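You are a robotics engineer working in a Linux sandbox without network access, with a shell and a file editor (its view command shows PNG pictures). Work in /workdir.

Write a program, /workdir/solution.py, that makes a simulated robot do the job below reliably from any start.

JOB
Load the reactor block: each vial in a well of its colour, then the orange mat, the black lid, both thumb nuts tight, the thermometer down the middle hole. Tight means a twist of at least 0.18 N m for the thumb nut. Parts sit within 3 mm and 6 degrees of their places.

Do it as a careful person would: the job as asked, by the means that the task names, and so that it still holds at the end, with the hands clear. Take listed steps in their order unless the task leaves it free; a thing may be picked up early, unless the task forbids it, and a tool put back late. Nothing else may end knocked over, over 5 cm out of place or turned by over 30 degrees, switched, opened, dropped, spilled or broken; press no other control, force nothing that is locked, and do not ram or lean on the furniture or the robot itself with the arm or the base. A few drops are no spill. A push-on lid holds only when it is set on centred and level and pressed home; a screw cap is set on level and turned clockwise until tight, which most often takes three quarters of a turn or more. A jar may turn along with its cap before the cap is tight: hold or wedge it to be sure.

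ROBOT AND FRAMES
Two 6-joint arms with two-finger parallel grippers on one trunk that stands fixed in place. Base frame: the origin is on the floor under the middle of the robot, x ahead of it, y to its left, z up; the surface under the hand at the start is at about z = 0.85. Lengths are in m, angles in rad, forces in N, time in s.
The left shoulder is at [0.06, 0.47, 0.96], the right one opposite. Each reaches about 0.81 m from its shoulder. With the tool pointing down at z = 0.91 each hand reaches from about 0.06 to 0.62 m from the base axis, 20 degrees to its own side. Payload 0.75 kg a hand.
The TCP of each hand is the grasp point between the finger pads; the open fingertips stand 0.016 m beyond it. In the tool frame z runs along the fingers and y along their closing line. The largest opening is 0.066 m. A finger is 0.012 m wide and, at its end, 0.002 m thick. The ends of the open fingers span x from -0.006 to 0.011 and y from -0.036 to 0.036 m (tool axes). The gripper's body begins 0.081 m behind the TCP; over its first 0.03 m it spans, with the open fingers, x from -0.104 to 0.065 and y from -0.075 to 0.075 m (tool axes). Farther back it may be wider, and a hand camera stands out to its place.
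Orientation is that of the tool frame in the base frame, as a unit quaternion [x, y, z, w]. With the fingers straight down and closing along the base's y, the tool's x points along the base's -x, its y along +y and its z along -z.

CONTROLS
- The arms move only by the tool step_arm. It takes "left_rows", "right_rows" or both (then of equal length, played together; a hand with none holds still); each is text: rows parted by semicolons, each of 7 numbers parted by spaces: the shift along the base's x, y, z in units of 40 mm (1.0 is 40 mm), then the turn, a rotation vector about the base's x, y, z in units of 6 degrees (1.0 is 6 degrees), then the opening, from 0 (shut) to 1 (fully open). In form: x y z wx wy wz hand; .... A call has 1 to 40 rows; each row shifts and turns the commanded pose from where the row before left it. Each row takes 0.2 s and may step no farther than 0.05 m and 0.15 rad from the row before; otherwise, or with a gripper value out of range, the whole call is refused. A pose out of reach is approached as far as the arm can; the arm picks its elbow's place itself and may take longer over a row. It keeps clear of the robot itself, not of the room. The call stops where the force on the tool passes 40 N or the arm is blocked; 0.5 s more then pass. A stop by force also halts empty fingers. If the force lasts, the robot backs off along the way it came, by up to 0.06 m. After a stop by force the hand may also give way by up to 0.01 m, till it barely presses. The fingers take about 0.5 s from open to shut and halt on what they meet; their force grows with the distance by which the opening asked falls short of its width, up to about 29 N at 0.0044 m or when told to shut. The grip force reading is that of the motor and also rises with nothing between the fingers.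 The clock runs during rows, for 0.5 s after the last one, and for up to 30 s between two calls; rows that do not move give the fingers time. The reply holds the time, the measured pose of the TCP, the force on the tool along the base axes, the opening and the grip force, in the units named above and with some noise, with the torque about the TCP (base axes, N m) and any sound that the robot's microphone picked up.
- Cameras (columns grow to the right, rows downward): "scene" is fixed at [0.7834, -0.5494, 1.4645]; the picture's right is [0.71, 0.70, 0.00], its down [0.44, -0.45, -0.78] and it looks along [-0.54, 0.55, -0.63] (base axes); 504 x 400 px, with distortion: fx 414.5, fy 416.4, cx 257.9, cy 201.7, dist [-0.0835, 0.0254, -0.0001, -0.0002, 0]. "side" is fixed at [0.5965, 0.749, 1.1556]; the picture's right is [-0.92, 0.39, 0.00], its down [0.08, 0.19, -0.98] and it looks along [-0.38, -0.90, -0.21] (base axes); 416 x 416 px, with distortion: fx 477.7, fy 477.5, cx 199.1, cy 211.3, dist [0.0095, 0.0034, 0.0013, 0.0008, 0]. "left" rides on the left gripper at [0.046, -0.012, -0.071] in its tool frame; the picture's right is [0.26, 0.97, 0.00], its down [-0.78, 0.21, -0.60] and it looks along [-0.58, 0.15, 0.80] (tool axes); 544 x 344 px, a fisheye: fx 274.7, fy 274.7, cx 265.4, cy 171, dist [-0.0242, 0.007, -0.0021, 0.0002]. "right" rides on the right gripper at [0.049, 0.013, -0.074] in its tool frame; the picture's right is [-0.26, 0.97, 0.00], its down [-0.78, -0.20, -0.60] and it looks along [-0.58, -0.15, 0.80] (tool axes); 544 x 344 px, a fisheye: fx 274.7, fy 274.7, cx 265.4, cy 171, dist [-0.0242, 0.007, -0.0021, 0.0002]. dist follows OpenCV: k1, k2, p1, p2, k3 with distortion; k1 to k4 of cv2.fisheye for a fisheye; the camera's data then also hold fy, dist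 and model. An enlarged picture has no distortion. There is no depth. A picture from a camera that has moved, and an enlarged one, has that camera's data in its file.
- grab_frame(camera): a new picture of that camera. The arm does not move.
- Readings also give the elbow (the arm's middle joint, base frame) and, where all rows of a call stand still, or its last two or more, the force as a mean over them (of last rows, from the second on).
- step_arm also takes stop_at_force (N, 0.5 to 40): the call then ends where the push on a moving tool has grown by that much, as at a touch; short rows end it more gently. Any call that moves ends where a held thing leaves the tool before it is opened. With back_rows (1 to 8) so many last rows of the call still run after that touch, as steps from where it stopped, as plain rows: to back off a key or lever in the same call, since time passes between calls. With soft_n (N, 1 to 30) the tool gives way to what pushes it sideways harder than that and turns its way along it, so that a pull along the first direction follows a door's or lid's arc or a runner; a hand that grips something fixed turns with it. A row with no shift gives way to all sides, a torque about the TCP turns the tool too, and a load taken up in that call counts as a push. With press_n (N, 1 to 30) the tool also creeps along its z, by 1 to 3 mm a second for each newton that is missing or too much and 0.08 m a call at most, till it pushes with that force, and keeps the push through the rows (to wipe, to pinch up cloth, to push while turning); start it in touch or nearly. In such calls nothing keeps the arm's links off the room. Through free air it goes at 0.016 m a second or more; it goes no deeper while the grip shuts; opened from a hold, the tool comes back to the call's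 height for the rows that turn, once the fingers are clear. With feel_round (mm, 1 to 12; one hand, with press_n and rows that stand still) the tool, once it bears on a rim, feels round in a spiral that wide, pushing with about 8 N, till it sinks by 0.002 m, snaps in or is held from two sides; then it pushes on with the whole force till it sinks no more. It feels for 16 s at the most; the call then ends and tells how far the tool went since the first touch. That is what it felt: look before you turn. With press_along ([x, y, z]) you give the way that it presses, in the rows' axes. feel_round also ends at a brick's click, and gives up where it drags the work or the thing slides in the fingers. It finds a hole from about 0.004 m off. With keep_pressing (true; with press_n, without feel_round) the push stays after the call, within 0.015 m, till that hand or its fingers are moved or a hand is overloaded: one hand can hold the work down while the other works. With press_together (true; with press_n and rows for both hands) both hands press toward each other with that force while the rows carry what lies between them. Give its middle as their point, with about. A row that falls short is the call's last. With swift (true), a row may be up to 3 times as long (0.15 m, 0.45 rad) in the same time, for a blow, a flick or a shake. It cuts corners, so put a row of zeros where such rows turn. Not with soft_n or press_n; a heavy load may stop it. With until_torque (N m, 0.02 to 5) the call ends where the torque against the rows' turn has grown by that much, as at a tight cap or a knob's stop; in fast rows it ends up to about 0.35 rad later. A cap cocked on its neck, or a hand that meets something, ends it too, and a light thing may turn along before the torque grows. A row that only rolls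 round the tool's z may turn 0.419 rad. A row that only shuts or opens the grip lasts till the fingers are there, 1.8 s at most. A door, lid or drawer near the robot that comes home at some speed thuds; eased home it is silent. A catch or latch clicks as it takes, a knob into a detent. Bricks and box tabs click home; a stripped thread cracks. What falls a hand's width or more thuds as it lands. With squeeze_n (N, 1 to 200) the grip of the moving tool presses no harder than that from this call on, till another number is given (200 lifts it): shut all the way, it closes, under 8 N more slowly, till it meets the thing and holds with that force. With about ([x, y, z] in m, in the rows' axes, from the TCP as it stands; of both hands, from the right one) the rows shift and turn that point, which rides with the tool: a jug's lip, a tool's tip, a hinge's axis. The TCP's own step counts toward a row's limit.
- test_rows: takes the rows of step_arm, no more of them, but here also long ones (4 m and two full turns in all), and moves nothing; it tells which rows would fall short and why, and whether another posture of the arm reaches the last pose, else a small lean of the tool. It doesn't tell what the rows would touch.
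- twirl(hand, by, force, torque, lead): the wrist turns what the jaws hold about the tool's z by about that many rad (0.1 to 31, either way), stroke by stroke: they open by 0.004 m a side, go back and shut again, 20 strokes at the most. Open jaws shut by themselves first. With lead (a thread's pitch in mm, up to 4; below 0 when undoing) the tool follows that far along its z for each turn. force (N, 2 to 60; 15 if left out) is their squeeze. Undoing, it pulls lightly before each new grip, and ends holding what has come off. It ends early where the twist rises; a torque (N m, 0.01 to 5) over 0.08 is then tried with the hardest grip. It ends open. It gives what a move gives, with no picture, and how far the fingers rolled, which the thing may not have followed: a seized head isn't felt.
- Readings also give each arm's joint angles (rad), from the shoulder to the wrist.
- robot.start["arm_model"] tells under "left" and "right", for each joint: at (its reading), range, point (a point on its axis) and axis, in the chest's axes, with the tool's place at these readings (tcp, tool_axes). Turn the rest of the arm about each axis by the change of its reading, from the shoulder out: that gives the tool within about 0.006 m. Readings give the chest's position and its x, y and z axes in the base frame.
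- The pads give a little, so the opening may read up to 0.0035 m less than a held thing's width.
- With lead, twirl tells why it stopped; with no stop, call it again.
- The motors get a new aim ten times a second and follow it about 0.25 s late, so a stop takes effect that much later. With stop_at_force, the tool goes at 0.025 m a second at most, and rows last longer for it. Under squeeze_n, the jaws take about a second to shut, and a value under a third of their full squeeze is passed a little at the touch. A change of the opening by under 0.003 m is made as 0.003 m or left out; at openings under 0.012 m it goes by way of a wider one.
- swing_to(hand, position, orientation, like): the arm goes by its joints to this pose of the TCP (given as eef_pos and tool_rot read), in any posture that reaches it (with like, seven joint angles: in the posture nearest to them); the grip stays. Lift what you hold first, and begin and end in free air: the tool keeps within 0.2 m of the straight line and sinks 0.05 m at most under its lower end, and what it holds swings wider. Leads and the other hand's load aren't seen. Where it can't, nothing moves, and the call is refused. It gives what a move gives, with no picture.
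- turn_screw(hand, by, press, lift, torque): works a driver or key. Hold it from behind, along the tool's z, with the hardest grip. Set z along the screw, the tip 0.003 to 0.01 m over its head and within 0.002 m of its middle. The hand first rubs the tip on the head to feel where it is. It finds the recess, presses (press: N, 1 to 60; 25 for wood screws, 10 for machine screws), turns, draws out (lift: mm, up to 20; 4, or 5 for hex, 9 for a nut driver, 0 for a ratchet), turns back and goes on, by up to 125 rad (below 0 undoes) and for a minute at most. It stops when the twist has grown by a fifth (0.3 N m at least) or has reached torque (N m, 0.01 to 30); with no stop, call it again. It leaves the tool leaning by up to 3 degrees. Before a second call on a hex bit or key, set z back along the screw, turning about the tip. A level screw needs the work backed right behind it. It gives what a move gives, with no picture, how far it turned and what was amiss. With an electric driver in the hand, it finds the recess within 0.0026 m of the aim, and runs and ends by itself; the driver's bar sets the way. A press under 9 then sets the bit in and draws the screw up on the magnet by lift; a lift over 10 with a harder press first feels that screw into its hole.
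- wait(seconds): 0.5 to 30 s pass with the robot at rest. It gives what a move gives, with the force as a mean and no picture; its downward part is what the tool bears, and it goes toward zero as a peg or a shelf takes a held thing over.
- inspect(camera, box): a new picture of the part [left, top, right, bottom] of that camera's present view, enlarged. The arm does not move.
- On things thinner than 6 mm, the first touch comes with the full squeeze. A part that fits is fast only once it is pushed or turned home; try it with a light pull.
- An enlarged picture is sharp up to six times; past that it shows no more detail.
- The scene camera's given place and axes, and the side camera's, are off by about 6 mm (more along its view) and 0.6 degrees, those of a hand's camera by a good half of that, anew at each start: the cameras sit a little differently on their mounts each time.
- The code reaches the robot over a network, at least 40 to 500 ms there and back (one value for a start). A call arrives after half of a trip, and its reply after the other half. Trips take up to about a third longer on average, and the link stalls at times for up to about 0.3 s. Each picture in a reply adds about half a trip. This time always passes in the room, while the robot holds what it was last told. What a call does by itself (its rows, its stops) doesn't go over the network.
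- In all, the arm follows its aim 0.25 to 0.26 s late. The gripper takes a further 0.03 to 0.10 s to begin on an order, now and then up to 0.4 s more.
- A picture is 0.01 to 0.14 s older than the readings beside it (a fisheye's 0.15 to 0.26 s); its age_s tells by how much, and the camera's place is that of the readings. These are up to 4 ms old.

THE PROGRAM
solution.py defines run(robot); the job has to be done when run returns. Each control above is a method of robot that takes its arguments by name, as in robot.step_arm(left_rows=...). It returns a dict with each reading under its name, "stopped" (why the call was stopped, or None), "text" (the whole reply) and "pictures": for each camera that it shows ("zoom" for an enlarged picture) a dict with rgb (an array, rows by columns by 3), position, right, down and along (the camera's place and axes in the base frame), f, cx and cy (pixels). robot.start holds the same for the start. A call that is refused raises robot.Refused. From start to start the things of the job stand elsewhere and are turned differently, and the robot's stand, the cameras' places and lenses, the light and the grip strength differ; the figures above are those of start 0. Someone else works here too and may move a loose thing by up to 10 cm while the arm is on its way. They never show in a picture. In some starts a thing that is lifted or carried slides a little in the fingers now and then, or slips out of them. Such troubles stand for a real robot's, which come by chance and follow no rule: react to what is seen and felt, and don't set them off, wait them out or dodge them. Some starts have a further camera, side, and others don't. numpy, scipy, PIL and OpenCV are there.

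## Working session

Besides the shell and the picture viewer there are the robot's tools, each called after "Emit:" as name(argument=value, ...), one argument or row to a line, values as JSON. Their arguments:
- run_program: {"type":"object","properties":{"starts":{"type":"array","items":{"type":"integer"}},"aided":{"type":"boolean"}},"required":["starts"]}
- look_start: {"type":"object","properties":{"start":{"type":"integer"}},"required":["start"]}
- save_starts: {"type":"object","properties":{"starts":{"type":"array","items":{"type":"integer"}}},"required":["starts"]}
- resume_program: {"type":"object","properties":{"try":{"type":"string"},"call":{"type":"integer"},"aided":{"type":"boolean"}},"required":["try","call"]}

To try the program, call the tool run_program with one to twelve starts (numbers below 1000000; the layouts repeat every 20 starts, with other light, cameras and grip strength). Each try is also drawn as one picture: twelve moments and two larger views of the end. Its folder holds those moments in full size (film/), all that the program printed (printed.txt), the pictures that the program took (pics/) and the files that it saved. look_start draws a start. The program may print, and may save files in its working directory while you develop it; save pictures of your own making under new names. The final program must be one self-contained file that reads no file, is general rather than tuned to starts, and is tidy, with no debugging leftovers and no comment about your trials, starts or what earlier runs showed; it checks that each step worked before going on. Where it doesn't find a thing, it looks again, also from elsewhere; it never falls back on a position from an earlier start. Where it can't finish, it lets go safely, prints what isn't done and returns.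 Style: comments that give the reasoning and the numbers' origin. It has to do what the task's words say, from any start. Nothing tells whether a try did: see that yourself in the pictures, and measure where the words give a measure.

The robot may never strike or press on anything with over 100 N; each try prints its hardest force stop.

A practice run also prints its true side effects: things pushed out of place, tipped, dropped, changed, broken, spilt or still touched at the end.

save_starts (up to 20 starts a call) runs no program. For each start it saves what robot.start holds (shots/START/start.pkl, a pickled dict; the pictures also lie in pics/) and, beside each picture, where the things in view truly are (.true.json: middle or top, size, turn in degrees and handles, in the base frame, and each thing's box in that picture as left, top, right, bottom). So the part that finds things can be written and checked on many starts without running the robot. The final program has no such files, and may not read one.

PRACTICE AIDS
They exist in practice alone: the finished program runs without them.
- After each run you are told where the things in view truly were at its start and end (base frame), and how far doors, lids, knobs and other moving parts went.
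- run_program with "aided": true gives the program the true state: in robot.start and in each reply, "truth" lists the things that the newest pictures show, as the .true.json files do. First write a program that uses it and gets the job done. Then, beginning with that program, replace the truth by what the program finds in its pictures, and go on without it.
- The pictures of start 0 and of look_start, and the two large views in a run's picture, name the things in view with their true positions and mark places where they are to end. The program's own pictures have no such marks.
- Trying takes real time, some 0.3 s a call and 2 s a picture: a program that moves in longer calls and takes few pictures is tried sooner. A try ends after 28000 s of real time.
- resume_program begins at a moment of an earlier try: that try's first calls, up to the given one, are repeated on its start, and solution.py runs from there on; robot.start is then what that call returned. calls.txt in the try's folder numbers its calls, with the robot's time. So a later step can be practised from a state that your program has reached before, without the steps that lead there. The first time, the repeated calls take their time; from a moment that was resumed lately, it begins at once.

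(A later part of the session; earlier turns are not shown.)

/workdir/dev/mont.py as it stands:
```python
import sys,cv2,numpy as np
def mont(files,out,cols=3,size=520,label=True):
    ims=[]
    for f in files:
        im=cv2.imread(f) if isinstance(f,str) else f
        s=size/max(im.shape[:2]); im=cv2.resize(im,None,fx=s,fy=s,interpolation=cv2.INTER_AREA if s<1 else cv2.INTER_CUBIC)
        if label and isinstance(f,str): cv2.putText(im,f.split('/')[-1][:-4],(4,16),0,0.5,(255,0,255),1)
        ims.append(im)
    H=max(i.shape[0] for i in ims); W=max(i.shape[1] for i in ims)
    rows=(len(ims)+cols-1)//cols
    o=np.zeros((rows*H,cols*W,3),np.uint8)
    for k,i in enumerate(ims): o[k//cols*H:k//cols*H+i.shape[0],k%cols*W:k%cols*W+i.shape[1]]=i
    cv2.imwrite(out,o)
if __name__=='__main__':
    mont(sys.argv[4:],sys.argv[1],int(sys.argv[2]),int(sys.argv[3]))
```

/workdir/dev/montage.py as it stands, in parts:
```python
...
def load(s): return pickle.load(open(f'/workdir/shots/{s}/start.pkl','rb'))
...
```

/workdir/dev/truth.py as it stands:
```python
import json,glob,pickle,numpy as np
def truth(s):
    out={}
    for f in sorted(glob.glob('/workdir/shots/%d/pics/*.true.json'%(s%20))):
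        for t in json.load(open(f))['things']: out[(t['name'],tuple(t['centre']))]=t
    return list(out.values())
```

View /workdir/v/a.png

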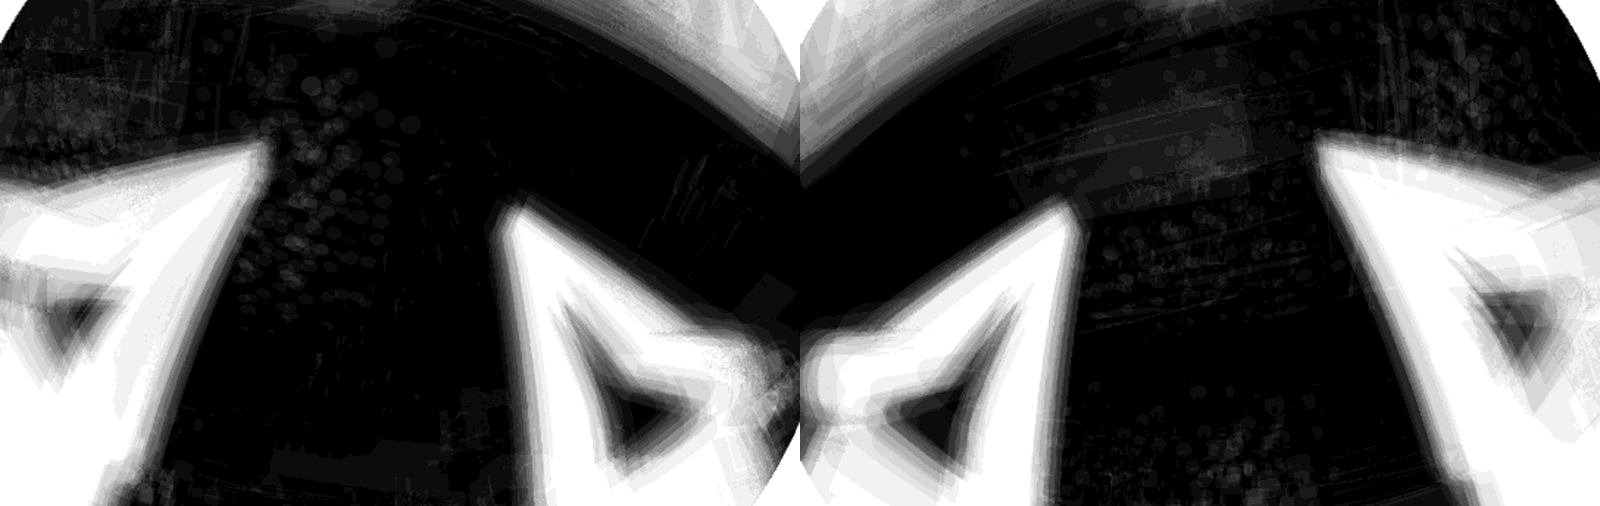

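```bash
mkdir -p /workdir/src && cd /workdir && cat > src/p1_arm.py <<'E'
"""Loads the reactor block: vials, mat, lid, thumb nuts, thermometer."""
import itertools

import cv2
import numpy as np
from scipy import ndimage
from scipy.optimize import least_squares

MM = 0.001
DEG = np.pi / 180
X, Y, Z = np.eye(3)


class Trouble(Exception):
    """A step did not work out; the message says what was seen or felt."""


# ---------------------------------------------------------------- poses (4 x 4 matrices)

def pose(at=(0, 0, 0), turn=(0, 0, 0)):
    T = np.eye(4)
    T[:3, :3] = cv2.Rodrigues(np.array(turn, float))[0]
    T[:3, 3] = at
    return T


def inverse(T):
    return np.linalg.inv(T)


def carry(T, points):
    return np.asarray(points) @ T[:3, :3].T + T[:3, 3]


def shifted(T, by):
    return pose(by) @ T


def unit(v):
    return v / np.maximum(np.linalg.norm(v, axis=-1, keepdims=True), 1e-12)


def norm(v):
    return np.linalg.norm(v, axis=-1)


def turn_between(A, B):
    """The rotation vector, in base axes, that takes pose A's axes to B's."""
    return cv2.Rodrigues(B[:3, :3] @ A[:3, :3].T)[0].ravel()


def between(A, B, share):
    T = pose(turn=share * turn_between(A, B)) @ A
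    T[:3, 3] = A[:3, 3] + share * (B[:3, 3] - A[:3, 3])
    return T


def tool_pose(at, heading, lean=0.0, roll=0.0):
    """Fingers down, the camera looking toward `heading`; `lean` swings the tips that way."""
    return pose(at, heading * Z) @ pose(turn=roll * X) @ pose(turn=(np.pi - lean) * Y)


def from_quaternion(at, q):
    sine = norm(np.array(q[:3]))
    return pose(at, 2 * np.arctan2(sine, q[3]) * unit(np.array(q[:3])))


# ---------------------------------------------------------------- the arm

# Links as robot.start["arm_model"] gives them: upper arm with a 60 mm crank, forearm, hand.
AXES = (Z, Y, Y, Z, Y, Z)
LINKS = ((0, 0, 0), (0.06, 0, 0.3), (0, 0, 0.2), (0, 0, 0.1), (0, 0, 0.105), (0, 0, 0.0947))
HAND_LENGTH = 0.1997
# Its joint ranges less a margin; the elbow also keeps 20 degrees off the stretched pose.
JOINT_LOW = np.array([-2.9, -1.7, 0.5, -2.6, 0.25, -2.95])
JOINT_HIGH = np.array([2.9, 1.17, 2.9, 2.6, 2.13, 2.95])
# Rough link masses (kg) and their places: they only shape the sag, whose size is calibrated.
MASSES = ((0, (0, 0, 0)), (0.8, (0.03, 0, 0.15)), (0.35, (0, 0, 0.1)), (0.4, (0, 0, 0.05)),
          (0.15, (0, 0, 0.1)), (0.6, (-0.02, 0, 0.005)))
# Half the change of command that friction swallows when a joint reverses (rad, measured).
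DEAD_BAND = np.array([2.5, 11.5, 9.0, 3.5, 3.5, 3.0]) * 1e-3
# Expected size of the arm's errors: 6 joint zeros (rad), sag of joints 2 to 5 (rad per N m),
# the stand's shift and tilt, the camera's shift and turn on its mount.
ERROR_SIZE = np.r_[[2 * DEG] * 6, 0.2 * DEG, 0.3 * DEG, 0.5 * DEG, 0.5 * DEG,
                   [2 * MM] * 3, [0.4 * DEG] * 2, [3 * MM] * 3, [0.5 * DEG] * 3]
FULL_OPENING = 66 * MM


class Arm:
    """One arm. Poses are true ones: the readings corrected by the calibrated errors."""

    def __init__(self, robot, side):
        start = robot.start
        self.robot, self.side = robot, side
        self.shoulder = np.add(start["arm_model"][side]["point"][1], start["chest position"])
        self.errors = np.zeros(len(ERROR_SIZE))
        self.reply = start
        self.mount = inverse(self.read_pose()) @ camera_pose(start["pictures"][side])
        self.q = self.solve(self.read_pose())
        self.aim = self.solve(tool_pose(start[side + "_eef_pos"], 0))
        self.slack = np.zeros(6)  # how far into its dead band each joint's command lies
        self.opening = FULL_OPENING

    def read(self, name):
        return np.array(self.reply[f"{self.side}_{name}"])

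    def read_pose(self):
        return from_quaternion(self.read("eef_pos"), self.read("tool_rot"))

    def chain(self, q):
        """The frame of each joint, then the tool's."""
        frames, T = [], pose(self.shoulder)
        for axis, angle, link in zip(AXES, q, LINKS):
            T = T @ pose(turn=axis * angle)
            frames.append(T)
            T = T @ pose(link)
        return frames + [T]

    def solve(self, T):
        """Joint angles, elbow up, for a pose of the ideal arm; NaN if it is too far."""
        d = T[:3, 3] - HAND_LENGTH * T[:3, 2] - self.shoulder
        upper, fore, span = np.hypot(0.06, 0.3), 0.3, norm(d)
        if span >= upper + fore:
            return np.full(6, np.nan)
        line = np.arctan2(norm(d[:2]), d[2])
        q1 = np.arctan2(d[1], d[0])
        q2 = line - np.arccos((upper**2 + span**2 - fore**2) / (2 * upper * span)) - np.arctan2(0.06, 0.3)
        pitch = line + np.arccos((fore**2 + span**2 - upper**2) / (2 * fore * span))
        W = (pose(turn=q1 * Z) @ pose(turn=pitch * Y)).T @ T
        return np.array([q1, q2, pitch - q2, np.arctan2(W[1, 2], W[0, 2]),
                         np.arccos(np.clip(W[2, 2], -1, 1)), np.arctan2(W[2, 1], -W[2, 0])])

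    def sag(self, q, errors):
        """True minus read joint angles: wrong zeros, and flex under the links' weight."""
        frames = np.array(self.chain(q)[:6])
        mass = np.array([m for m, _ in MASSES])
        moment = mass[:, None] * [carry(F, c) for F, (_, c) in zip(frames, MASSES)]
        lever = np.cumsum(moment[::-1], 0)[::-1] - np.cumsum(mass[::-1])[::-1, None] * frames[:, :3, 3]
        axes = np.einsum("kij,kj->ki", frames[:, :3, :3], AXES)
        torque = 9.81 * (lever[:, 0] * axes[:, 1] - lever[:, 1] * axes[:, 0])
        return errors[:6] + np.r_[0, errors[6:10], 0] * torque

    def stand(self, errors):
        return pose(self.shoulder + errors[10:13], [*errors[13:15], 0]) @ pose(-self.shoulder)

    def tool_at(self, q, errors=None):
        errors = self.errors if errors is None else errors
        return self.stand(errors) @ self.chain(q + self.sag(q, errors))[-1]

    def camera_in_tool(self, errors=None):
        errors = self.errors if errors is None else errors
        return shifted(self.mount, errors[15:18]) @ pose(turn=errors[18:21])

    @property
    def tool(self):
        return self.tool_at(self.q)

    def joints_for(self, T):
        """The joint readings at which the tool truly has pose T."""
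        true = self.solve(inverse(self.stand(self.errors)) @ T)
        if np.isnan(true[0]):
            return true
        return true - self.sag(true - self.errors[:6], self.errors)

    def reaches(self, *poses):
        return all(np.all((q > JOINT_LOW) & (q < JOINT_HIGH)) for q in map(self.joints_for, poses))

    def bearing(self, point):
        return np.arctan2(point[1] - self.shoulder[1], point[0] - self.shoulder[0])

    # ---- moving

    def send(self, aims, **options):
        """Commands a list of joint angles, one to a row, and reads where the arm has got to."""
        poses = [self.chain(q)[-1] for q in [self.aim, *aims]]
        rows = []
        for A, B in zip(poses, poses[1:]):
            step, turn = B[:3, 3] - A[:3, 3], turn_between(A, B)
            parts = int(max(norm(step) / 0.049, norm(turn) / 0.147)) + 1  # the limits of a row
            row = [*step / parts / 0.04, *turn / parts / (6 * DEG), self.opening / FULL_OPENING]
            rows += [" ".join(f"{v:.5f}" for v in row)] * parts
        for first in range(0, len(rows), 40):
            self.reply = self.robot.step_arm(**{self.side + "_rows": ";".join(rows[first:first + 40])}, **options)
            if self.reply["stopped"]:
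                break
        q = self.solve(self.read_pose())
        self.slack = np.clip(self.slack + aims[-1] - self.aim - (q - self.q), -DEAD_BAND, DEAD_BAND)
        self.aim, self.q = aims[-1], q

    def follow(self, path, **options):
        """Moves through joint angles. Each joint's command leads by its dead band, and ends
        in the middle of that band, where the joint does not creep."""
        bias = self.aim - self.q - self.slack
        aims, lead, last = [], np.zeros(6), self.q
        for q in path:
            moves = abs(q - last) > 0.6e-3
            lead = np.where(moves, np.sign(q - last) * DEAD_BAND, lead)
            last = np.where(moves, q, last)
            aims.append(last + bias + lead)
        self.send(aims + [aims[-1]] * 2 + [last + bias], **options)
        self.slack = np.zeros(6)

    def line(self, T, step=25 * MM, **options):
        """Moves the tool straight to T, by `step` a row."""
        A = self.tool
        rows = int(max(norm(T[:3, 3] - A[:3, 3]) / step, norm(turn_between(A, T)) / 0.12)) + 1
        path = [self.joints_for(between(A, T, k / rows)) for k in range(1, rows + 1)]
        if np.isnan(path).any():
            raise Trouble("a place is out of reach")
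        self.follow(path, **options)

    def swing(self, T):
        """Moves to T by the joints, which never leaves the arm's range on the way."""
        q = self.joints_for(T)
        rows = int(max(abs(q - self.q) / [0.07, 0.07, 0.09, 0.12, 0.12, 0.13])) + 1
        self.follow(np.linspace(self.q, q, rows + 1)[1:])

    def grip(self, opening, rows=2, **options):
        self.opening = opening
        self.send([self.aim] * rows, **options)


def camera_pose(shot):
    T = np.eye(4)
    T[:3] = np.c_[shot["right"], shot["down"], shot["along"], shot["position"]]
    U, _, V = np.linalg.svd(T[:3, :3])
    T[:3, :3] = U @ V
    return T
E
cat > dev/tail.py <<'E'


# ======== dev harness (not part of the final program) ========
import pickle as _pickle, time as _time, traceback as _tb
class Spy:
    def __init__(s, robot):
        s._r = robot; s.Refused = robot.Refused; s.start = robot.start; s.log = [('start', {}, s._strip(robot.start))]
    def _strip(s, r):
        r = dict(r); r['pictures'] = {k: {a: b for a, b in p.items() if a != 'rgb'} for k, p in r.get('pictures', {}).items()}; return r
    def __getattr__(s, name):
        f = getattr(s._r, name)
        def call(**k):
            t = _time.time(); r = f(**k); e = s._strip(r); e['real'] = _time.time() - t; s.log.append((name, k, e)); return r
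        return call
    def save(s): _pickle.dump(s.log, open('log.pkl', 'wb'))
_run = run
def run(robot):
    spy = Spy(robot)
    try: _run(spy)
    except Exception: print(_tb.format_exc()[-700:])
    finally: spy.save()
E
cat > dev/e4.py <<'E'
def run(robot):
    R=Arm(robot,'right'); L=Arm(robot,'left')
    def park(a): a.swing(tool_pose([0.22,0.52*np.sign(a.shoulder[1]),1.08],0))
    def view(a,x,y,z,head,lean,roll=0):
        s=-np.sign(a.shoulder[1]); p=[x,y*s,z]
        T=tool_pose(p,a.bearing(p)+s*head*DEG,lean*DEG,s*roll*DEG)
        if not a.reaches(T): print('no',a.side,x,y,z,head,lean); return
        a.swing(T); robot.grab_frame(camera=a.side)
    park(L)
    for v in [(.28,-.30,1.03,-25,5),(.42,-.30,1.02,40,0),(.48,-.20,1.02,-60,5,10),(.30,-.14,1.0,-50,20),(.44,-.10,1.02,10,0),(.52,-.06,1.03,-10,22),(.26,0.0,1.03,-70,0,0),(.36,.08,1.02,0,25),(.36,-.16,1.09,-10,-15)]: view(R,*v)
    robot.inspect(camera='right',box=[130,80,410,230]); R.grip(20*MM,3); robot.inspect(camera='right',box=[200,90,340,230]); R.grip(FULL_OPENING)
    park(R)
    for v in [(.28,-.34,1.03,-25,5),(.44,-.32,1.02,40,0),(.48,-.20,1.02,-60,5,10),(.28,-.16,1.0,-50,20),(.44,-.10,1.02,10,0),(.52,-.06,1.03,20,22),(.26,0.0,1.03,-40,0,0),(.36,.08,1.02,0,25),(.36,-.16,1.09,30,-15)]: view(L,*v)
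    robot.inspect(camera='left',box=[130,80,410,230]); L.grip(20*MM,3); robot.inspect(camera='left',box=[200,90,340,230]); L.grip(FULL_OPENING)
    c=robot.start['pictures']['side']
    if abs(c['position'][0]-0.5965)<1e-3:
        p=np.array([0.40,0.33,1.05]); az=np.arctan2(p[1]-c['position'][1],p[0]-c['position'][0])
        for head in (az+np.pi,az+np.pi/2):
            L.swing(tool_pose(p,head))
            for g in (66,15):
                L.grip(g*MM,3); robot.inspect(camera='side',box=[90,60,310,280])
            robot.grab_frame(camera='side')
E
cat > dev/build.sh <<'E'
#!/bin/sh
# usage: build.sh [extra dev files]; "final" = no harness
cd /workdir
if [ "$1" = final ]; then cat src/p*.py > solution.py; else cat src/p*.py "$@" dev/tail.py > solution.py; fi
python3 -c "import ast;ast.parse(open('/workdir/solution.py').read())"
E
chmod +x dev/build.sh; dev/build.sh dev/e4.py; cat > dev/fake.py <<'E'
# kinematic stand-in for the robot: checks rows and reach offline
import pickle,numpy as np,sys,copy
from scipy.spatial.transform import Rotation as Rot
class Fake:
    class Refused(Exception): pass
    def __init__(s,n):
        s.start=pickle.load(open('/workdir/shots/%d/start.pkl'%n,'rb')); s.r=dict(s.start); s.rows=0;s.calls=0;s.minz=9
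    def step_arm(s,**k):
        s.calls+=1
        for h in('left','right'):
            if h+'_rows' not in k: continue
            p=np.array(s.r[h+'_eef_pos']);R=Rot.from_quat(s.r[h+'_tool_rot'])
            rows=k[h+'_rows'].split(';'); assert len(rows)<=40
            for row in rows:
                v=np.array(row.split(),float); assert np.linalg.norm(v[:3])*.04<=.05 and np.linalg.norm(v[3:6])*np.radians(6)<=.15 and 0<=v[6]<=1
                p=p+v[:3]*.04;R=Rot.from_rotvec(v[3:6]*np.radians(6))*R; s.rows+=1; s.minz=min(s.minz,p[2])
            s.r=dict(s.r); s.r[h+'_eef_pos']=p; s.r[h+'_tool_rot']=R.as_quat()
        return s.r
    def grab_frame(s,camera): return s.r
    def inspect(s,camera,box): return s.r
E
cd /tmp && python3 - <<'E'
import sys; sys.path[:0]=['/workdir','/workdir/dev']
import solution as S, numpy as np
from fake import Fake
for n in (0,5):
    f=Fake(n); 
    for h in ('left','right'):
        a=S.Arm(f,h); print(np.round(a.q,3),f.start[h+'_joint angles'],np.abs(a.tool-a.read_pose()).max())
    S.run(f); print(f.calls,f.rows,f.minz)
E
```

```text
[-1.069e+00  3.720e-01  1.017e+00  1.000e-03  1.765e+00 -1.065e+00] [1.068, 0.374, 0.0, 1.016, 0.0, 1.768, 1.065] 3.686287386450715e-16
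[ 0.686  0.033  1.49  -0.     1.634  0.684] [0.688, 0.035, 0.0, 1.487, 0.0, 1.635, 0.684] 4.440892098500626e-16
no right 0.52 -0.06 1.03 -10 22
no left 0.52 -0.06 1.03 20 22
28 321 0.9987219999999994
[0.694 0.03  1.515 0.    1.625 0.692] [-0.695, 0.031, 0.0, 1.513, 0.0, 1.627, -0.693] 4.440892098500626e-16
[ 1.047  0.181  1.299 -0.002  1.677  1.043] [1.047, 0.183, 0.0, 1.295, 0.0, 1.679, 1.042] 3.3306690738754696e-16
no right 0.52 -0.06 1.03 -10 22
no left 0.52 -0.06 1.03 20 22
22 249 0.998806400000001
```

```bash
cd /workdir; sed -i 's/(0.06, 0, 0.3)/(0.0595, 0, 0.3)/; s/np.hypot(0.06, 0.3)/np.hypot(0.0595, 0.3)/; s/np.arctan2(0.06, 0.3)/np.arctan2(0.0595, 0.3)/' src/p1_arm.py; sed -i 's/(.52,-.06,1.03,-10,22)/(.50,-.08,1.03,-10,28)/; s/(.52,-.06,1.03,20,22)/(.50,-.08,1.03,15,28)/' dev/e4.py; dev/build.sh dev/e4.py
```

```text
(no output)
```

Emit:
run_program(
  starts=[0,5,13,18],
)

```text
start 0: the program ran to its end; ended at 114 s after 58 calls; force stops 0; side effects: none; picture: runs/008_start0/film.png
truly, at the start (base frame, m): reactor block middle [0.391, -0.184, 0.891], turned -84.0 degrees; red vial middle [0.433, -0.032, 0.872], turned 105.0 degrees; yellow vial middle [0.329, 0.196, 0.872], turned 158.0 degrees; green vial middle [0.268, -0.027, 0.872], turned -74.0 degrees; blue vial middle [0.259, 0.208, 0.872], turned 115.0 degrees; purple vial middle [0.349, -0.034, 0.872], turned -95.0 degrees; blue vial middle [0.301, 0.055, 0.876], turned 138.0 degrees; purple vial middle [0.247, 0.04, 0.872], turned 89.0 degrees; red vial middle [0.283, 0.161, 0.872], turned -157.0 degrees; yellow vial middle [0.258, 0.119, 0.872], turned 40.0 degrees; green vial middle [0.477, 0.232, 0.872], turned 76.0 degrees; seal mat middle [0.504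, -0.164, 0.862], turned -85.0 degrees; reactor lid middle [0.275, -0.179, 0.865], turned -80.0 degrees; thermometer middle [0.469, 0.097, 0.904], turned -90.0 degrees; thumb nut middle [0.354, 0.098, 0.876], turned -144.0 degrees; thumb nut middle [0.356, 0.148, 0.858], turned 16.0 degrees
truly, at the end (base frame, m): reactor block middle [0.391, -0.184, 0.891], turned -84.0 degrees; red vial middle [0.433, -0.032, 0.872], turned 105.0 degrees; yellow vial middle [0.329, 0.196, 0.872], turned 158.0 degrees; green vial middle [0.268, -0.027, 0.872], turned -74.0 degrees; blue vial middle [0.259, 0.208, 0.872], turned 115.0 degrees; purple vial middle [0.349, -0.034, 0.872], turned -95.0 degrees; blue vial middle [0.301, 0.055, 0.876], turned 138.0 degrees; purple vial middle [0.247, 0.04, 0.872], turned 89.0 degrees; red vial middle [0.283, 0.161, 0.872], turned -157.0 degrees; yellow vial middle [0.258, 0.119, 0.872], turned 40.0 degrees; green vial middle [0.477, 0.232, 0.872], turned 76.0 degrees; seal mat middle [0.504, -0.164, 0.862], turned -85.0 degrees; reactor lid middle [0.275, -0.179, 0.865], turned -80.0 degrees; thermometer middle [0.469, 0.097, 0.904], turned -90.0 degrees; thumb nut middle [0.354, 0.098, 0.876], turned -144.0 degrees; thumb nut middle [0.356, 0.148, 0.858], turned 16.0 degrees

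start 5: the program ran to its end; ended at 95 s after 46 calls; force stops 0; side effects: none; picture: runs/008_start5/film.png
truly, at the start (base frame, m): reactor block middle [0.413, -0.2, 0.891], turned -90.0 degrees; red vial middle [0.527, 0.153, 0.872], turned 46.0 degrees; yellow vial middle [0.293, -0.019, 0.872], turned -162.0 degrees; green vial middle [0.531, 0.233, 0.872], turned -79.0 degrees; blue vial middle [0.482, 0.186, 0.872], turned -76.0 degrees; purple vial middle [0.299, 0.104, 0.872], turned -117.0 degrees; blue vial middle [0.44, 0.251, 0.872], turned -99.0 degrees; purple vial middle [0.292, 0.028, 0.872], turned -161.0 degrees; red vial middle [0.519, 0.013, 0.876], turned 177.0 degrees; yellow vial middle [0.531, -0.029, 0.872], turned -172.0 degrees; green vial middle [0.447, 0.182, 0.872], turned 100.0 degrees; seal mat middle [0.491, -0.196, 0.862], turned -90.0 degrees; reactor lid middle [0.322, -0.152, 0.865], turned -92.0 degrees; thermometer middle [0.519, 0.097, 0.904], turned -90.0 degrees; thumb nut middle [0.434, 0.156, 0.858], turned -158.0 degrees; thumb nut middle [0.283, -0.067, 0.858], turned 66.0 degrees
truly, at the end (base frame, m): reactor block middle [0.413, -0.2, 0.891], turned -90.0 degrees; red vial middle [0.527, 0.153, 0.872], turned 46.0 degrees; yellow vial middle [0.293, -0.019, 0.872], turned -162.0 degrees; green vial middle [0.531, 0.233, 0.872], turned -79.0 degrees; blue vial middle [0.482, 0.186, 0.872], turned -76.0 degrees; purple vial middle [0.299, 0.104, 0.872], turned -117.0 degrees; blue vial middle [0.44, 0.251, 0.872], turned -99.0 degrees; purple vial middle [0.292, 0.028, 0.872], turned -161.0 degrees; red vial middle [0.519, 0.013, 0.876], turned 177.0 degrees; yellow vial middle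 [0.531, -0.029, 0.872], turned -172.0 degrees; green vial middle [0.447, 0.182, 0.872], turned 100.0 degrees; seal mat middle [0.491, -0.196, 0.862], turned -90.0 degrees; reactor lid middle [0.322, -0.152, 0.865], turned -92.0 degrees; thermometer middle [0.519, 0.097, 0.904], turned -90.0 degrees; thumb nut middle [0.434, 0.156, 0.858], turned -158.0 degrees; thumb nut middle [0.283, -0.067, 0.858], turned 66.0 degrees

start 13: the program ran to its end; ended at 83 s after 46 calls; force stops 0; side effects: none; picture: runs/008_start13/film.png
truly, at the start (base frame, m): reactor block middle [0.39, -0.06, 0.891], turned -90.0 degrees; red vial middle [0.459, 0.285, 0.872], turned -13.0 degrees; yellow vial middle [0.394, 0.245, 0.872], turned 113.0 degrees; green vial middle [0.384, 0.282, 0.872], turned -26.0 degrees; blue vial middle [0.325, 0.287, 0.872], turned 104.0 degrees; purple vial middle [0.345, 0.067, 0.872], turned 94.0 degrees; blue vial middle [0.242, 0.175, 0.872], turned -46.0 degrees; purple vial middle [0.25, 0.258, 0.872], turned -130.0 degrees; red vial middle [0.446, 0.059, 0.872], turned 76.0 degrees; yellow vial middle [0.301, 0.113, 0.876], turned -90.0 degrees; green vial middle [0.406, 0.066, 0.872], turned -19.0 degrees; seal mat middle [0.47, -0.107, 0.862], turned -88.0 degrees; reactor lid middle [0.274, -0.041, 0.865], turned -93.0 degrees; thermometer middle [0.469, 0.197, 0.904], turned -90.0 degrees; thumb nut middle [0.288, 0.079, 0.862], turned -178.0 degrees; thumb nut middle [0.441, 0.144, 0.876], turned -39.0 degrees
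truly, at the end (base frame, m): reactor block middle [0.39, -0.06, 0.891], turned -90.0 degrees; red vial middle [0.459, 0.285, 0.872], turned -13.0 degrees; yellow vial middle [0.394, 0.245, 0.872], turned 113.0 degrees; green vial middle [0.384, 0.282, 0.872], turned -26.0 degrees; blue vial middle [0.325, 0.287, 0.872], turned 104.0 degrees; purple vial middle [0.345, 0.067, 0.872], turned 94.0 degrees; blue vial middle [0.242, 0.175, 0.872], turned -46.0 degrees; purple vial middle [0.25, 0.258, 0.872], turned -130.0 degrees; red vial middle [0.446, 0.059, 0.872], turned 76.0 degrees; yellow vial middle [0.301, 0.113, 0.876], turned -90.0 degrees; green vial middle [0.406, 0.066, 0.872], turned -19.0 degrees; seal mat middle [0.47, -0.107, 0.862], turned -88.0 degrees; reactor lid middle [0.274, -0.041, 0.865], turned -93.0 degrees; thermometer middle [0.469, 0.197, 0.904], turned -90.0 degrees; thumb nut middle [0.288, 0.079, 0.862], turned -178.0 degrees; thumb nut middle [0.441, 0.144, 0.876], turned -39.0 degrees

start 18: the program ran to its end; ended at 74 s after 46 calls; force stops 0; side effects: none; picture: runs/008_start18/film.png
truly, at the start (base frame, m): reactor block middle [0.49, -0.11, 0.891], turned -90.0 degrees; red vial middle [0.46, 0.203, 0.872], turned -71.0 degrees; yellow vial middle [0.568, 0.192, 0.872], turned -96.0 degrees; green vial middle [0.423, 0.218, 0.872], turned 92.0 degrees; blue vial middle [0.425, 0.024, 0.872], turned -48.0 degrees; purple vial middle [0.347, 0.118, 0.872], turned -8.0 degrees; blue vial middle [0.508, 0.025, 0.872], turned 127.0 degrees; purple vial middle [0.41, 0.251, 0.872], turned -8.0 degrees; red vial middle [0.433, -0.016, 0.872], turned -157.0 degrees; yellow vial middle [0.355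, 0.154, 0.872], turned 167.0 degrees; green vial middle [0.373, 0.215, 0.872], turned -45.0 degrees; seal mat middle [0.6, -0.185, 0.862], turned -101.0 degrees; reactor lid middle [0.38, -0.164, 0.865], turned -86.0 degrees; thermometer middle [0.569, 0.147, 0.904], turned -90.0 degrees; thumb nut middle [0.56, 0.011, 0.858], turned 46.0 degrees; thumb nut middle [0.361, 0.015, 0.858], turned -113.0 degrees
truly, at the end (base frame, m): reactor block middle [0.49, -0.11, 0.891], turned -90.0 degrees; red vial middle [0.46, 0.203, 0.872], turned -71.0 degrees; yellow vial middle [0.568, 0.192, 0.872], turned -96.0 degrees; green vial middle [0.423, 0.218, 0.872], turned 92.0 degrees; blue vial middle [0.425, 0.024, 0.872], turned -48.0 degrees; purple vial middle [0.347, 0.118, 0.872], turned -8.0 degrees; blue vial middle [0.508, 0.025, 0.872], turned 127.0 degrees; purple vial middle [0.41, 0.251, 0.872], turned -8.0 degrees; red vial middle [0.433, -0.016, 0.872], turned -157.0 degrees; yellow vial middle [0.355, 0.154, 0.872], turned 167.0 degrees; green vial middle [0.373, 0.215, 0.872], turned -45.0 degrees; seal mat middle [0.6, -0.185, 0.862], turned -101.0 degrees; reactor lid middle [0.38, -0.164, 0.865], turned -86.0 degrees; thermometer middle [0.569, 0.147, 0.904], turned -90.0 degrees; thumb nut middle [0.56, 0.011, 0.858], turned 46.0 degrees; thumb nut middle [0.361, 0.015, 0.858], turned -113.0 degrees
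```

```bash
cd /workdir; ls runs/008_start0/pics/*.png | xargs -n1 basename | tr '\n' ' '; P=runs/008_start13/pics; python3 dev/mont.py v/a.png 3 544 $P/00[1-9]_right.png $P/01*_right.png $P/0[2-4]*_left.png; P=runs/008_start0/pics; python3 dev/mont.py v/b.png 2 700 $(ls $P/*_zoom.png | tail -4)
```

```text
000_left.png 000_right.png 000_scene.png 000_side.png 004_right.png 007_right.png 009_right.png 012_right.png 015_right.png 017_right.png 020_right.png 022_right.png 025_right.png 026_zoom.png 028_zoom.png 034_left.png 036_left.png 039_left.png 041_left.png 044_left.png 046_left.png 049_left.png 051_left.png 054_left.png 055_zoom.png 057_zoom.png 063_zoom.png 065_zoom.png 066_side.png 070_zoom.png 072_zoom.png 073_side.png 
```

View /workdir/v/a.png

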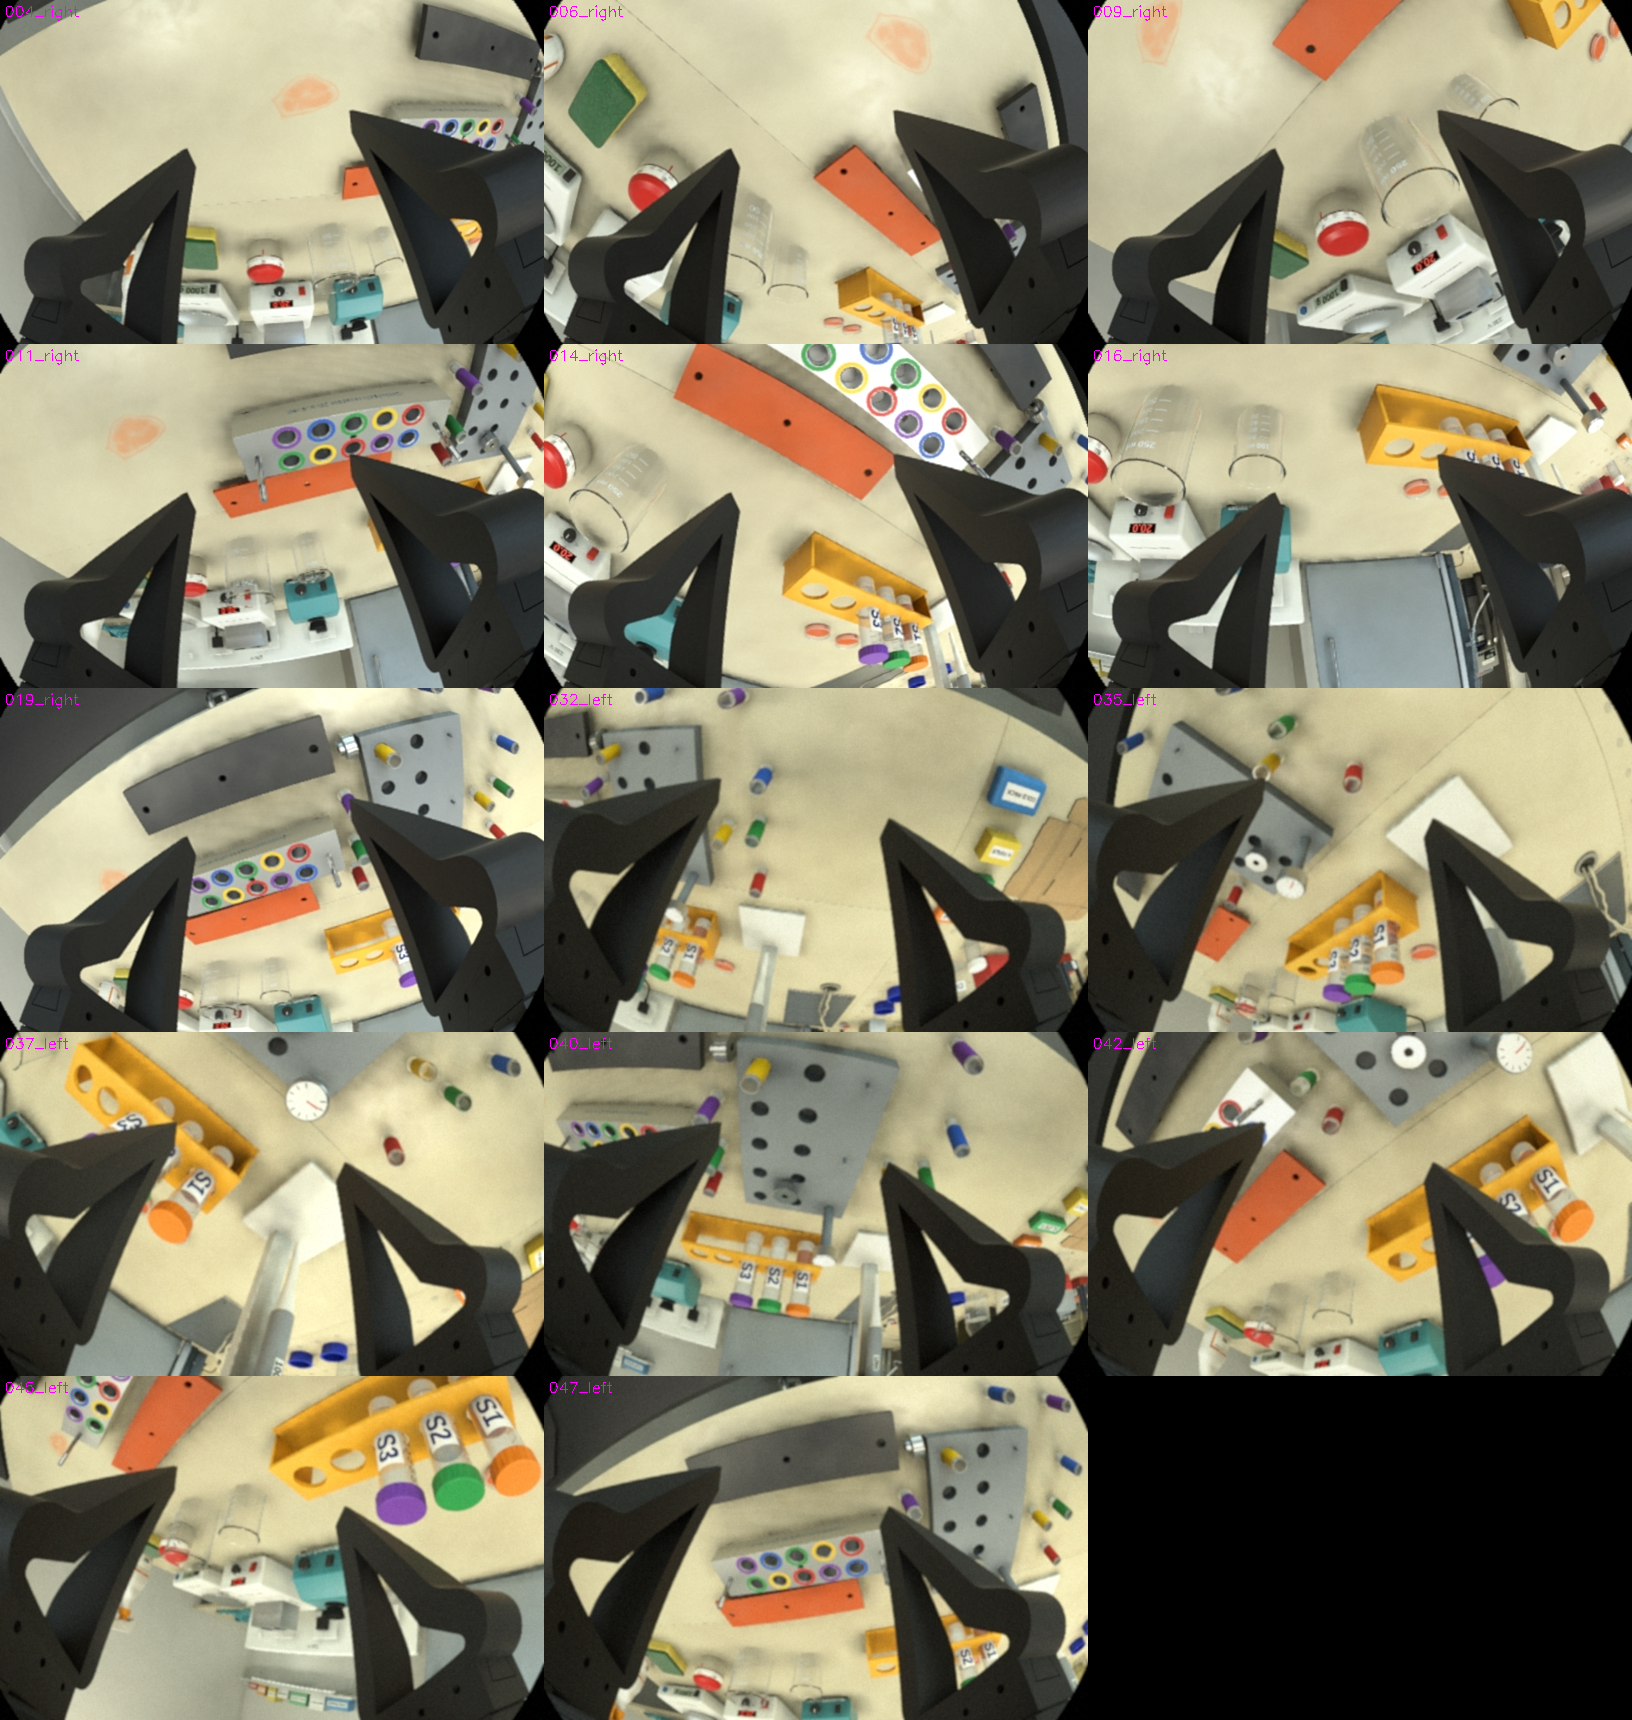

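View /workdir/v/b.png

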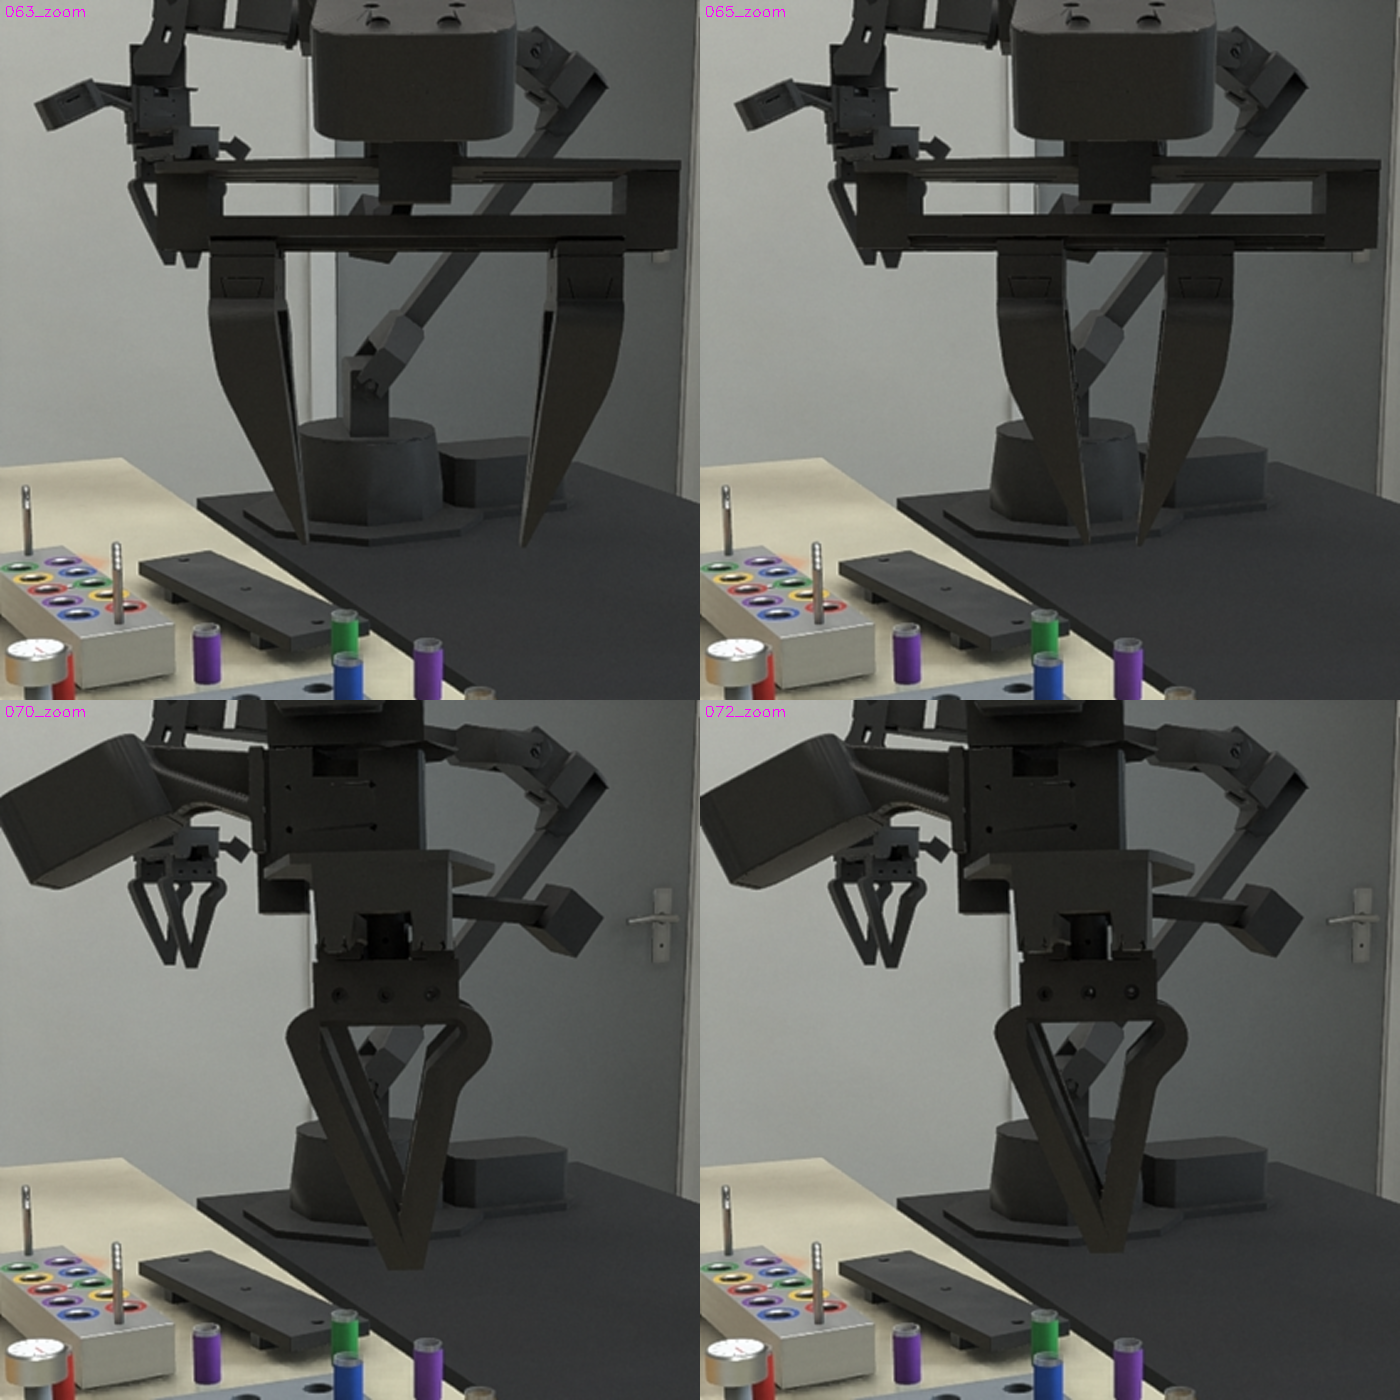

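```bash
cd /workdir && cat > src/p2_vision.py <<'E'


# ---------------------------------------------------------------- pictures

# The patch of bench within the arms' reach, and the grid of its top views.
AREA_LOW, AREA_HIGH = np.array([0.17, -0.45]), np.array([0.70, 0.47])
GRID = np.stack(np.meshgrid(*[np.arange(a, b, MM) for a, b in zip(AREA_LOW, AREA_HIGH)], indexing="ij"), -1)
HUES = {"red": 0, "yellow": 45, "green": 132, "blue": 220, "purple": 272, "orange": 17}


def tint(colour):
    """A function of RGB values: how strongly they have this colour, about 0.5 for full paint."""
    def strength(rgb):
        r, g, b = np.moveaxis(rgb, -1, 0)
        chroma = (r - (g + b) / 2 + 0.866j * (g - b)) * np.exp(-1j * HUES[colour] * DEG)
        return np.maximum(chroma.real - 2 * abs(chroma.imag), 0) / (np.maximum(np.maximum(r, g), b) + 25)
    return strength


def darkness(rgb):
    return -0.5 * np.log(rgb.sum(-1) + 40)


class Picture:
    """A hand camera's picture, whole (fisheye) or enlarged (pinhole)."""

    def __init__(self, arm, shot):
        self.arm = arm
        self.rgb = cv2.GaussianBlur(shot["rgb"].astype(np.float32), (0, 0), 0.6)
        self.f, self.middle = shot["f"], np.array([shot["cx"], shot["cy"]])
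        self.lens = shot["dist"] if shot.get("model") == "fisheye" else None
        self.q = arm.solve(camera_pose(shot) @ inverse(arm.mount))
        self.opening = float(arm.read("gripper_width"))
        self.locate()

    def locate(self):
        """Works out from the arm's calibration where the camera was and what the fingers hide."""
        self.tool = self.arm.tool_at(self.q)
        self.camera = self.tool @ self.arm.camera_in_tool()
        self.eye = self.camera[:3, 3]
        self.open = np.ones(self.rgb.shape[:2], np.float32)
        for side in (-1, 1):
            outline = self.project(carry(self.tool, finger_points(side, self.opening)))
            cv2.fillConvexPoly(self.open, cv2.convexHull(np.int32(outline.clip(-9999, 9999))), 0)
        if self.lens is not None:  # the lens leaves the corners black
            rows, columns = np.indices(self.open.shape)
            self.open *= np.hypot(columns - self.middle[0], rows - self.middle[1]) < 1.0 * self.f

    def project(self, points, camera=None):
        P = carry(inverse(self.camera if camera is None else camera), points)
        x, y, z = P[..., 0], P[..., 1], P[..., 2]
        if self.lens is None:
            scale = 1 / np.maximum(z, 1e-3)
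        else:
            r = np.sqrt(x * x + y * y) + 1e-9
            angle = np.arctan2(r, z)
            scale = angle * np.polyval([*self.lens[3::-1], 1], angle * angle) / r
        return P[..., :2] * (self.f * scale)[..., None] + self.middle

    def sample(self, uv, layer=None):
        """The picture's colours (or another layer's values) at these places; 0 outside it."""
        flat = uv.reshape(-1, uv.shape[-2], 2).astype(np.float32)
        values = cv2.remap(self.rgb if layer is None else layer, flat, None, cv2.INTER_LINEAR)
        return values.reshape(uv.shape[:-1] + values.shape[2:])

    def shows(self, points):
        return self.sample(self.project(points), self.open) > 0.99

    def from_above(self, height):
        """The level plane at this height on GRID, and where it is in view."""
        uv = self.project(np.dstack([GRID, np.full(GRID.shape[:2], height)]))
        return self.sample(uv), self.sample(uv, self.open) > 0.99

    def edges(self, points, along, outward, feature, reach):
        """Seeks the edge across each model point, within `reach` metres. With a feature, it is
        where that falls going outward; without, any change of colour. Gives its place, its normal,
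        the size of a pixel there, which points are in view and which have an edge."""
        uv = self.project(points)
        normal = unit(self.project(points + 1e-4 * along) - uv) @ [[0, 1], [-1, 0]]
        normal *= np.sign(np.sum(normal * (self.project(points + 1e-4 * outward) - uv), 1))[:, None]
        pixel = norm(points - self.eye) / self.f
        width = max(reach / np.median(pixel), 2.0)
        steps = np.arange(-int(2 * width) - 3, int(2 * width) + 4) / 2
        across = uv[:, None] + steps[:, None] * normal[:, None]
        rgb = self.sample(across)
        if feature:
            level = feature(rgb)
            rise = level[:, :-4] - level[:, 4:]
        else:
            rise = norm(rgb[:, :-4] - rgb[:, 4:]) / (rgb[:, 2:-2].sum(-1) + 60)
        steps, rows = steps[2:-2], np.arange(len(uv))
        peak = 1 + np.argmax((rise * np.exp(-0.5 * (steps / width) ** 2))[:, 1:-1], 1)
        before, top, after = (rise[rows, peak + k] for k in (-1, 0, 1))
        offset = steps[peak] + np.clip(0.25 * (after - before) / np.maximum(2 * top - before - after, 1e-6), -0.5, 0.5)
        found = uv + offset[:, None] * normal
        return found, normal, pixel, top > (0.03 if feature else 0.012)


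def finger_points(side, opening):
    """Points along the edges of a finger, in tool axes. It was measured in side views: the rows
    give a height over the tip, x of the back and front, y of the inner and outer face."""
    cuts = np.array([[0, -1.5, 9, 0, 1.6], [45, -24, 19, 4.6, 22], [62, -31, 28, 6.4, 28], [72, -28, 25, 7.4, 28]]) * MM
    up = np.arange(0, 73, 4) * MM
    back, front, inner, outer = (np.interp(up, cuts[:, 0], column) for column in cuts[:, 1:].T)
    return np.concatenate([np.c_[x, side * (opening / 2 + y), TIP - up]
                           for x in (back, (back + front) / 2, front) for y in (inner, outer)])


TIP = 16 * MM
E
cat > dev/lib.py <<'E'
import sys,os,pickle,glob,types,time
sys.path[:0]=['/workdir','/workdir/dev']
import numpy as np,cv2
from mont import mont
from truth import truth
np.set_printoptions(precision=2,suppress=True,linewidth=200)
def load(extra=()):
    S=types.ModuleType('solution'); sys.modules['solution']=S
    for f in sorted(glob.glob('/workdir/src/p*.py'))+list(extra): exec(compile(open(f).read(),f,'exec'),S.__dict__)
    return S
def log(run):
    d='/workdir/runs/'+run; L=pickle.load(open(d+'/log.pkl','rb'))
    for i,(n,k,r) in enumerate(L):
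        for c,p in r['pictures'].items():
            f='%s/pics/%03d_%s.png'%(d,i,c)
            p['file']=f
            if os.path.exists(f): p['rgb']=cv2.imread(f)[...,::-1].copy()
    return L
def pictures(S,run):
    L=log(run); rob=types.SimpleNamespace(start=L[0][2]); arms={h:S.Arm(rob,h) for h in('left','right')}; out=[]
    for i,(n,k,r) in enumerate(L):
        if 'left_eef_pos' in r:
            for a in arms.values(): a.reply=r
        for c,p in r['pictures'].items():
            h=k.get('camera',c)
            if h in arms: P=S.Picture(arms[h],p); P.i=i; out.append(P)
    return arms,out
def bgr(P): return np.ascontiguousarray(np.clip(P if isinstance(P,np.ndarray) else P.rgb,0,255).astype(np.uint8)[...,::-1])
def dots(im,uv,col=(255,0,255),s=1,r=1):
    for u in np.reshape(uv,(-1,2)):
        if np.all(np.abs(u)<5000): cv2.circle(im,tuple(int(v) for v in np.round(((u+.5)*s-.5)*8)),int(r*8),col,-1,cv2.LINE_AA,3)
    return im
E
cat > dev/b1.py <<'E'
from lib import *
S=load(); ims=[]
for run in('008_start0','008_start13'):
    arms,P=pictures(S,run)
    print([(p.i,p.lens is None) for p in P][:3]); print(log(run)[0][2]['pictures']['left']['model'])
    for p in [p for p in P if p.lens is None][::2]:
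        im=bgr(p)
        for s in(-1,1): dots(im,p.project(S.carry(p.tool,S.finger_points(s,p.opening))))
        ims.append(im)
mont(ims,'/workdir/v/a.png',2,700)
E
python3 dev/b1.py
```

```text
Traceback (most recent call last):
  File "/workdir/dev/b1.py", line 4, in <module>
    arms,P=pictures(S,run)
           ~~~~~~~~^^^^^^^
  File "/workdir/dev/lib.py", line 26, in pictures
    if h in arms: P=S.Picture(arms[h],p); P.i=i; out.append(P)
                    ~~~~~~~~~^^^^^^^^^^^
  File "/workdir/src/p2_vision.py", line 29, in __init__
    self.rgb = cv2.GaussianBlur(shot["rgb"].astype(np.float32), (0, 0), 0.6)
                                ~~~~^^^^^^^
KeyError: 'rgb'
```

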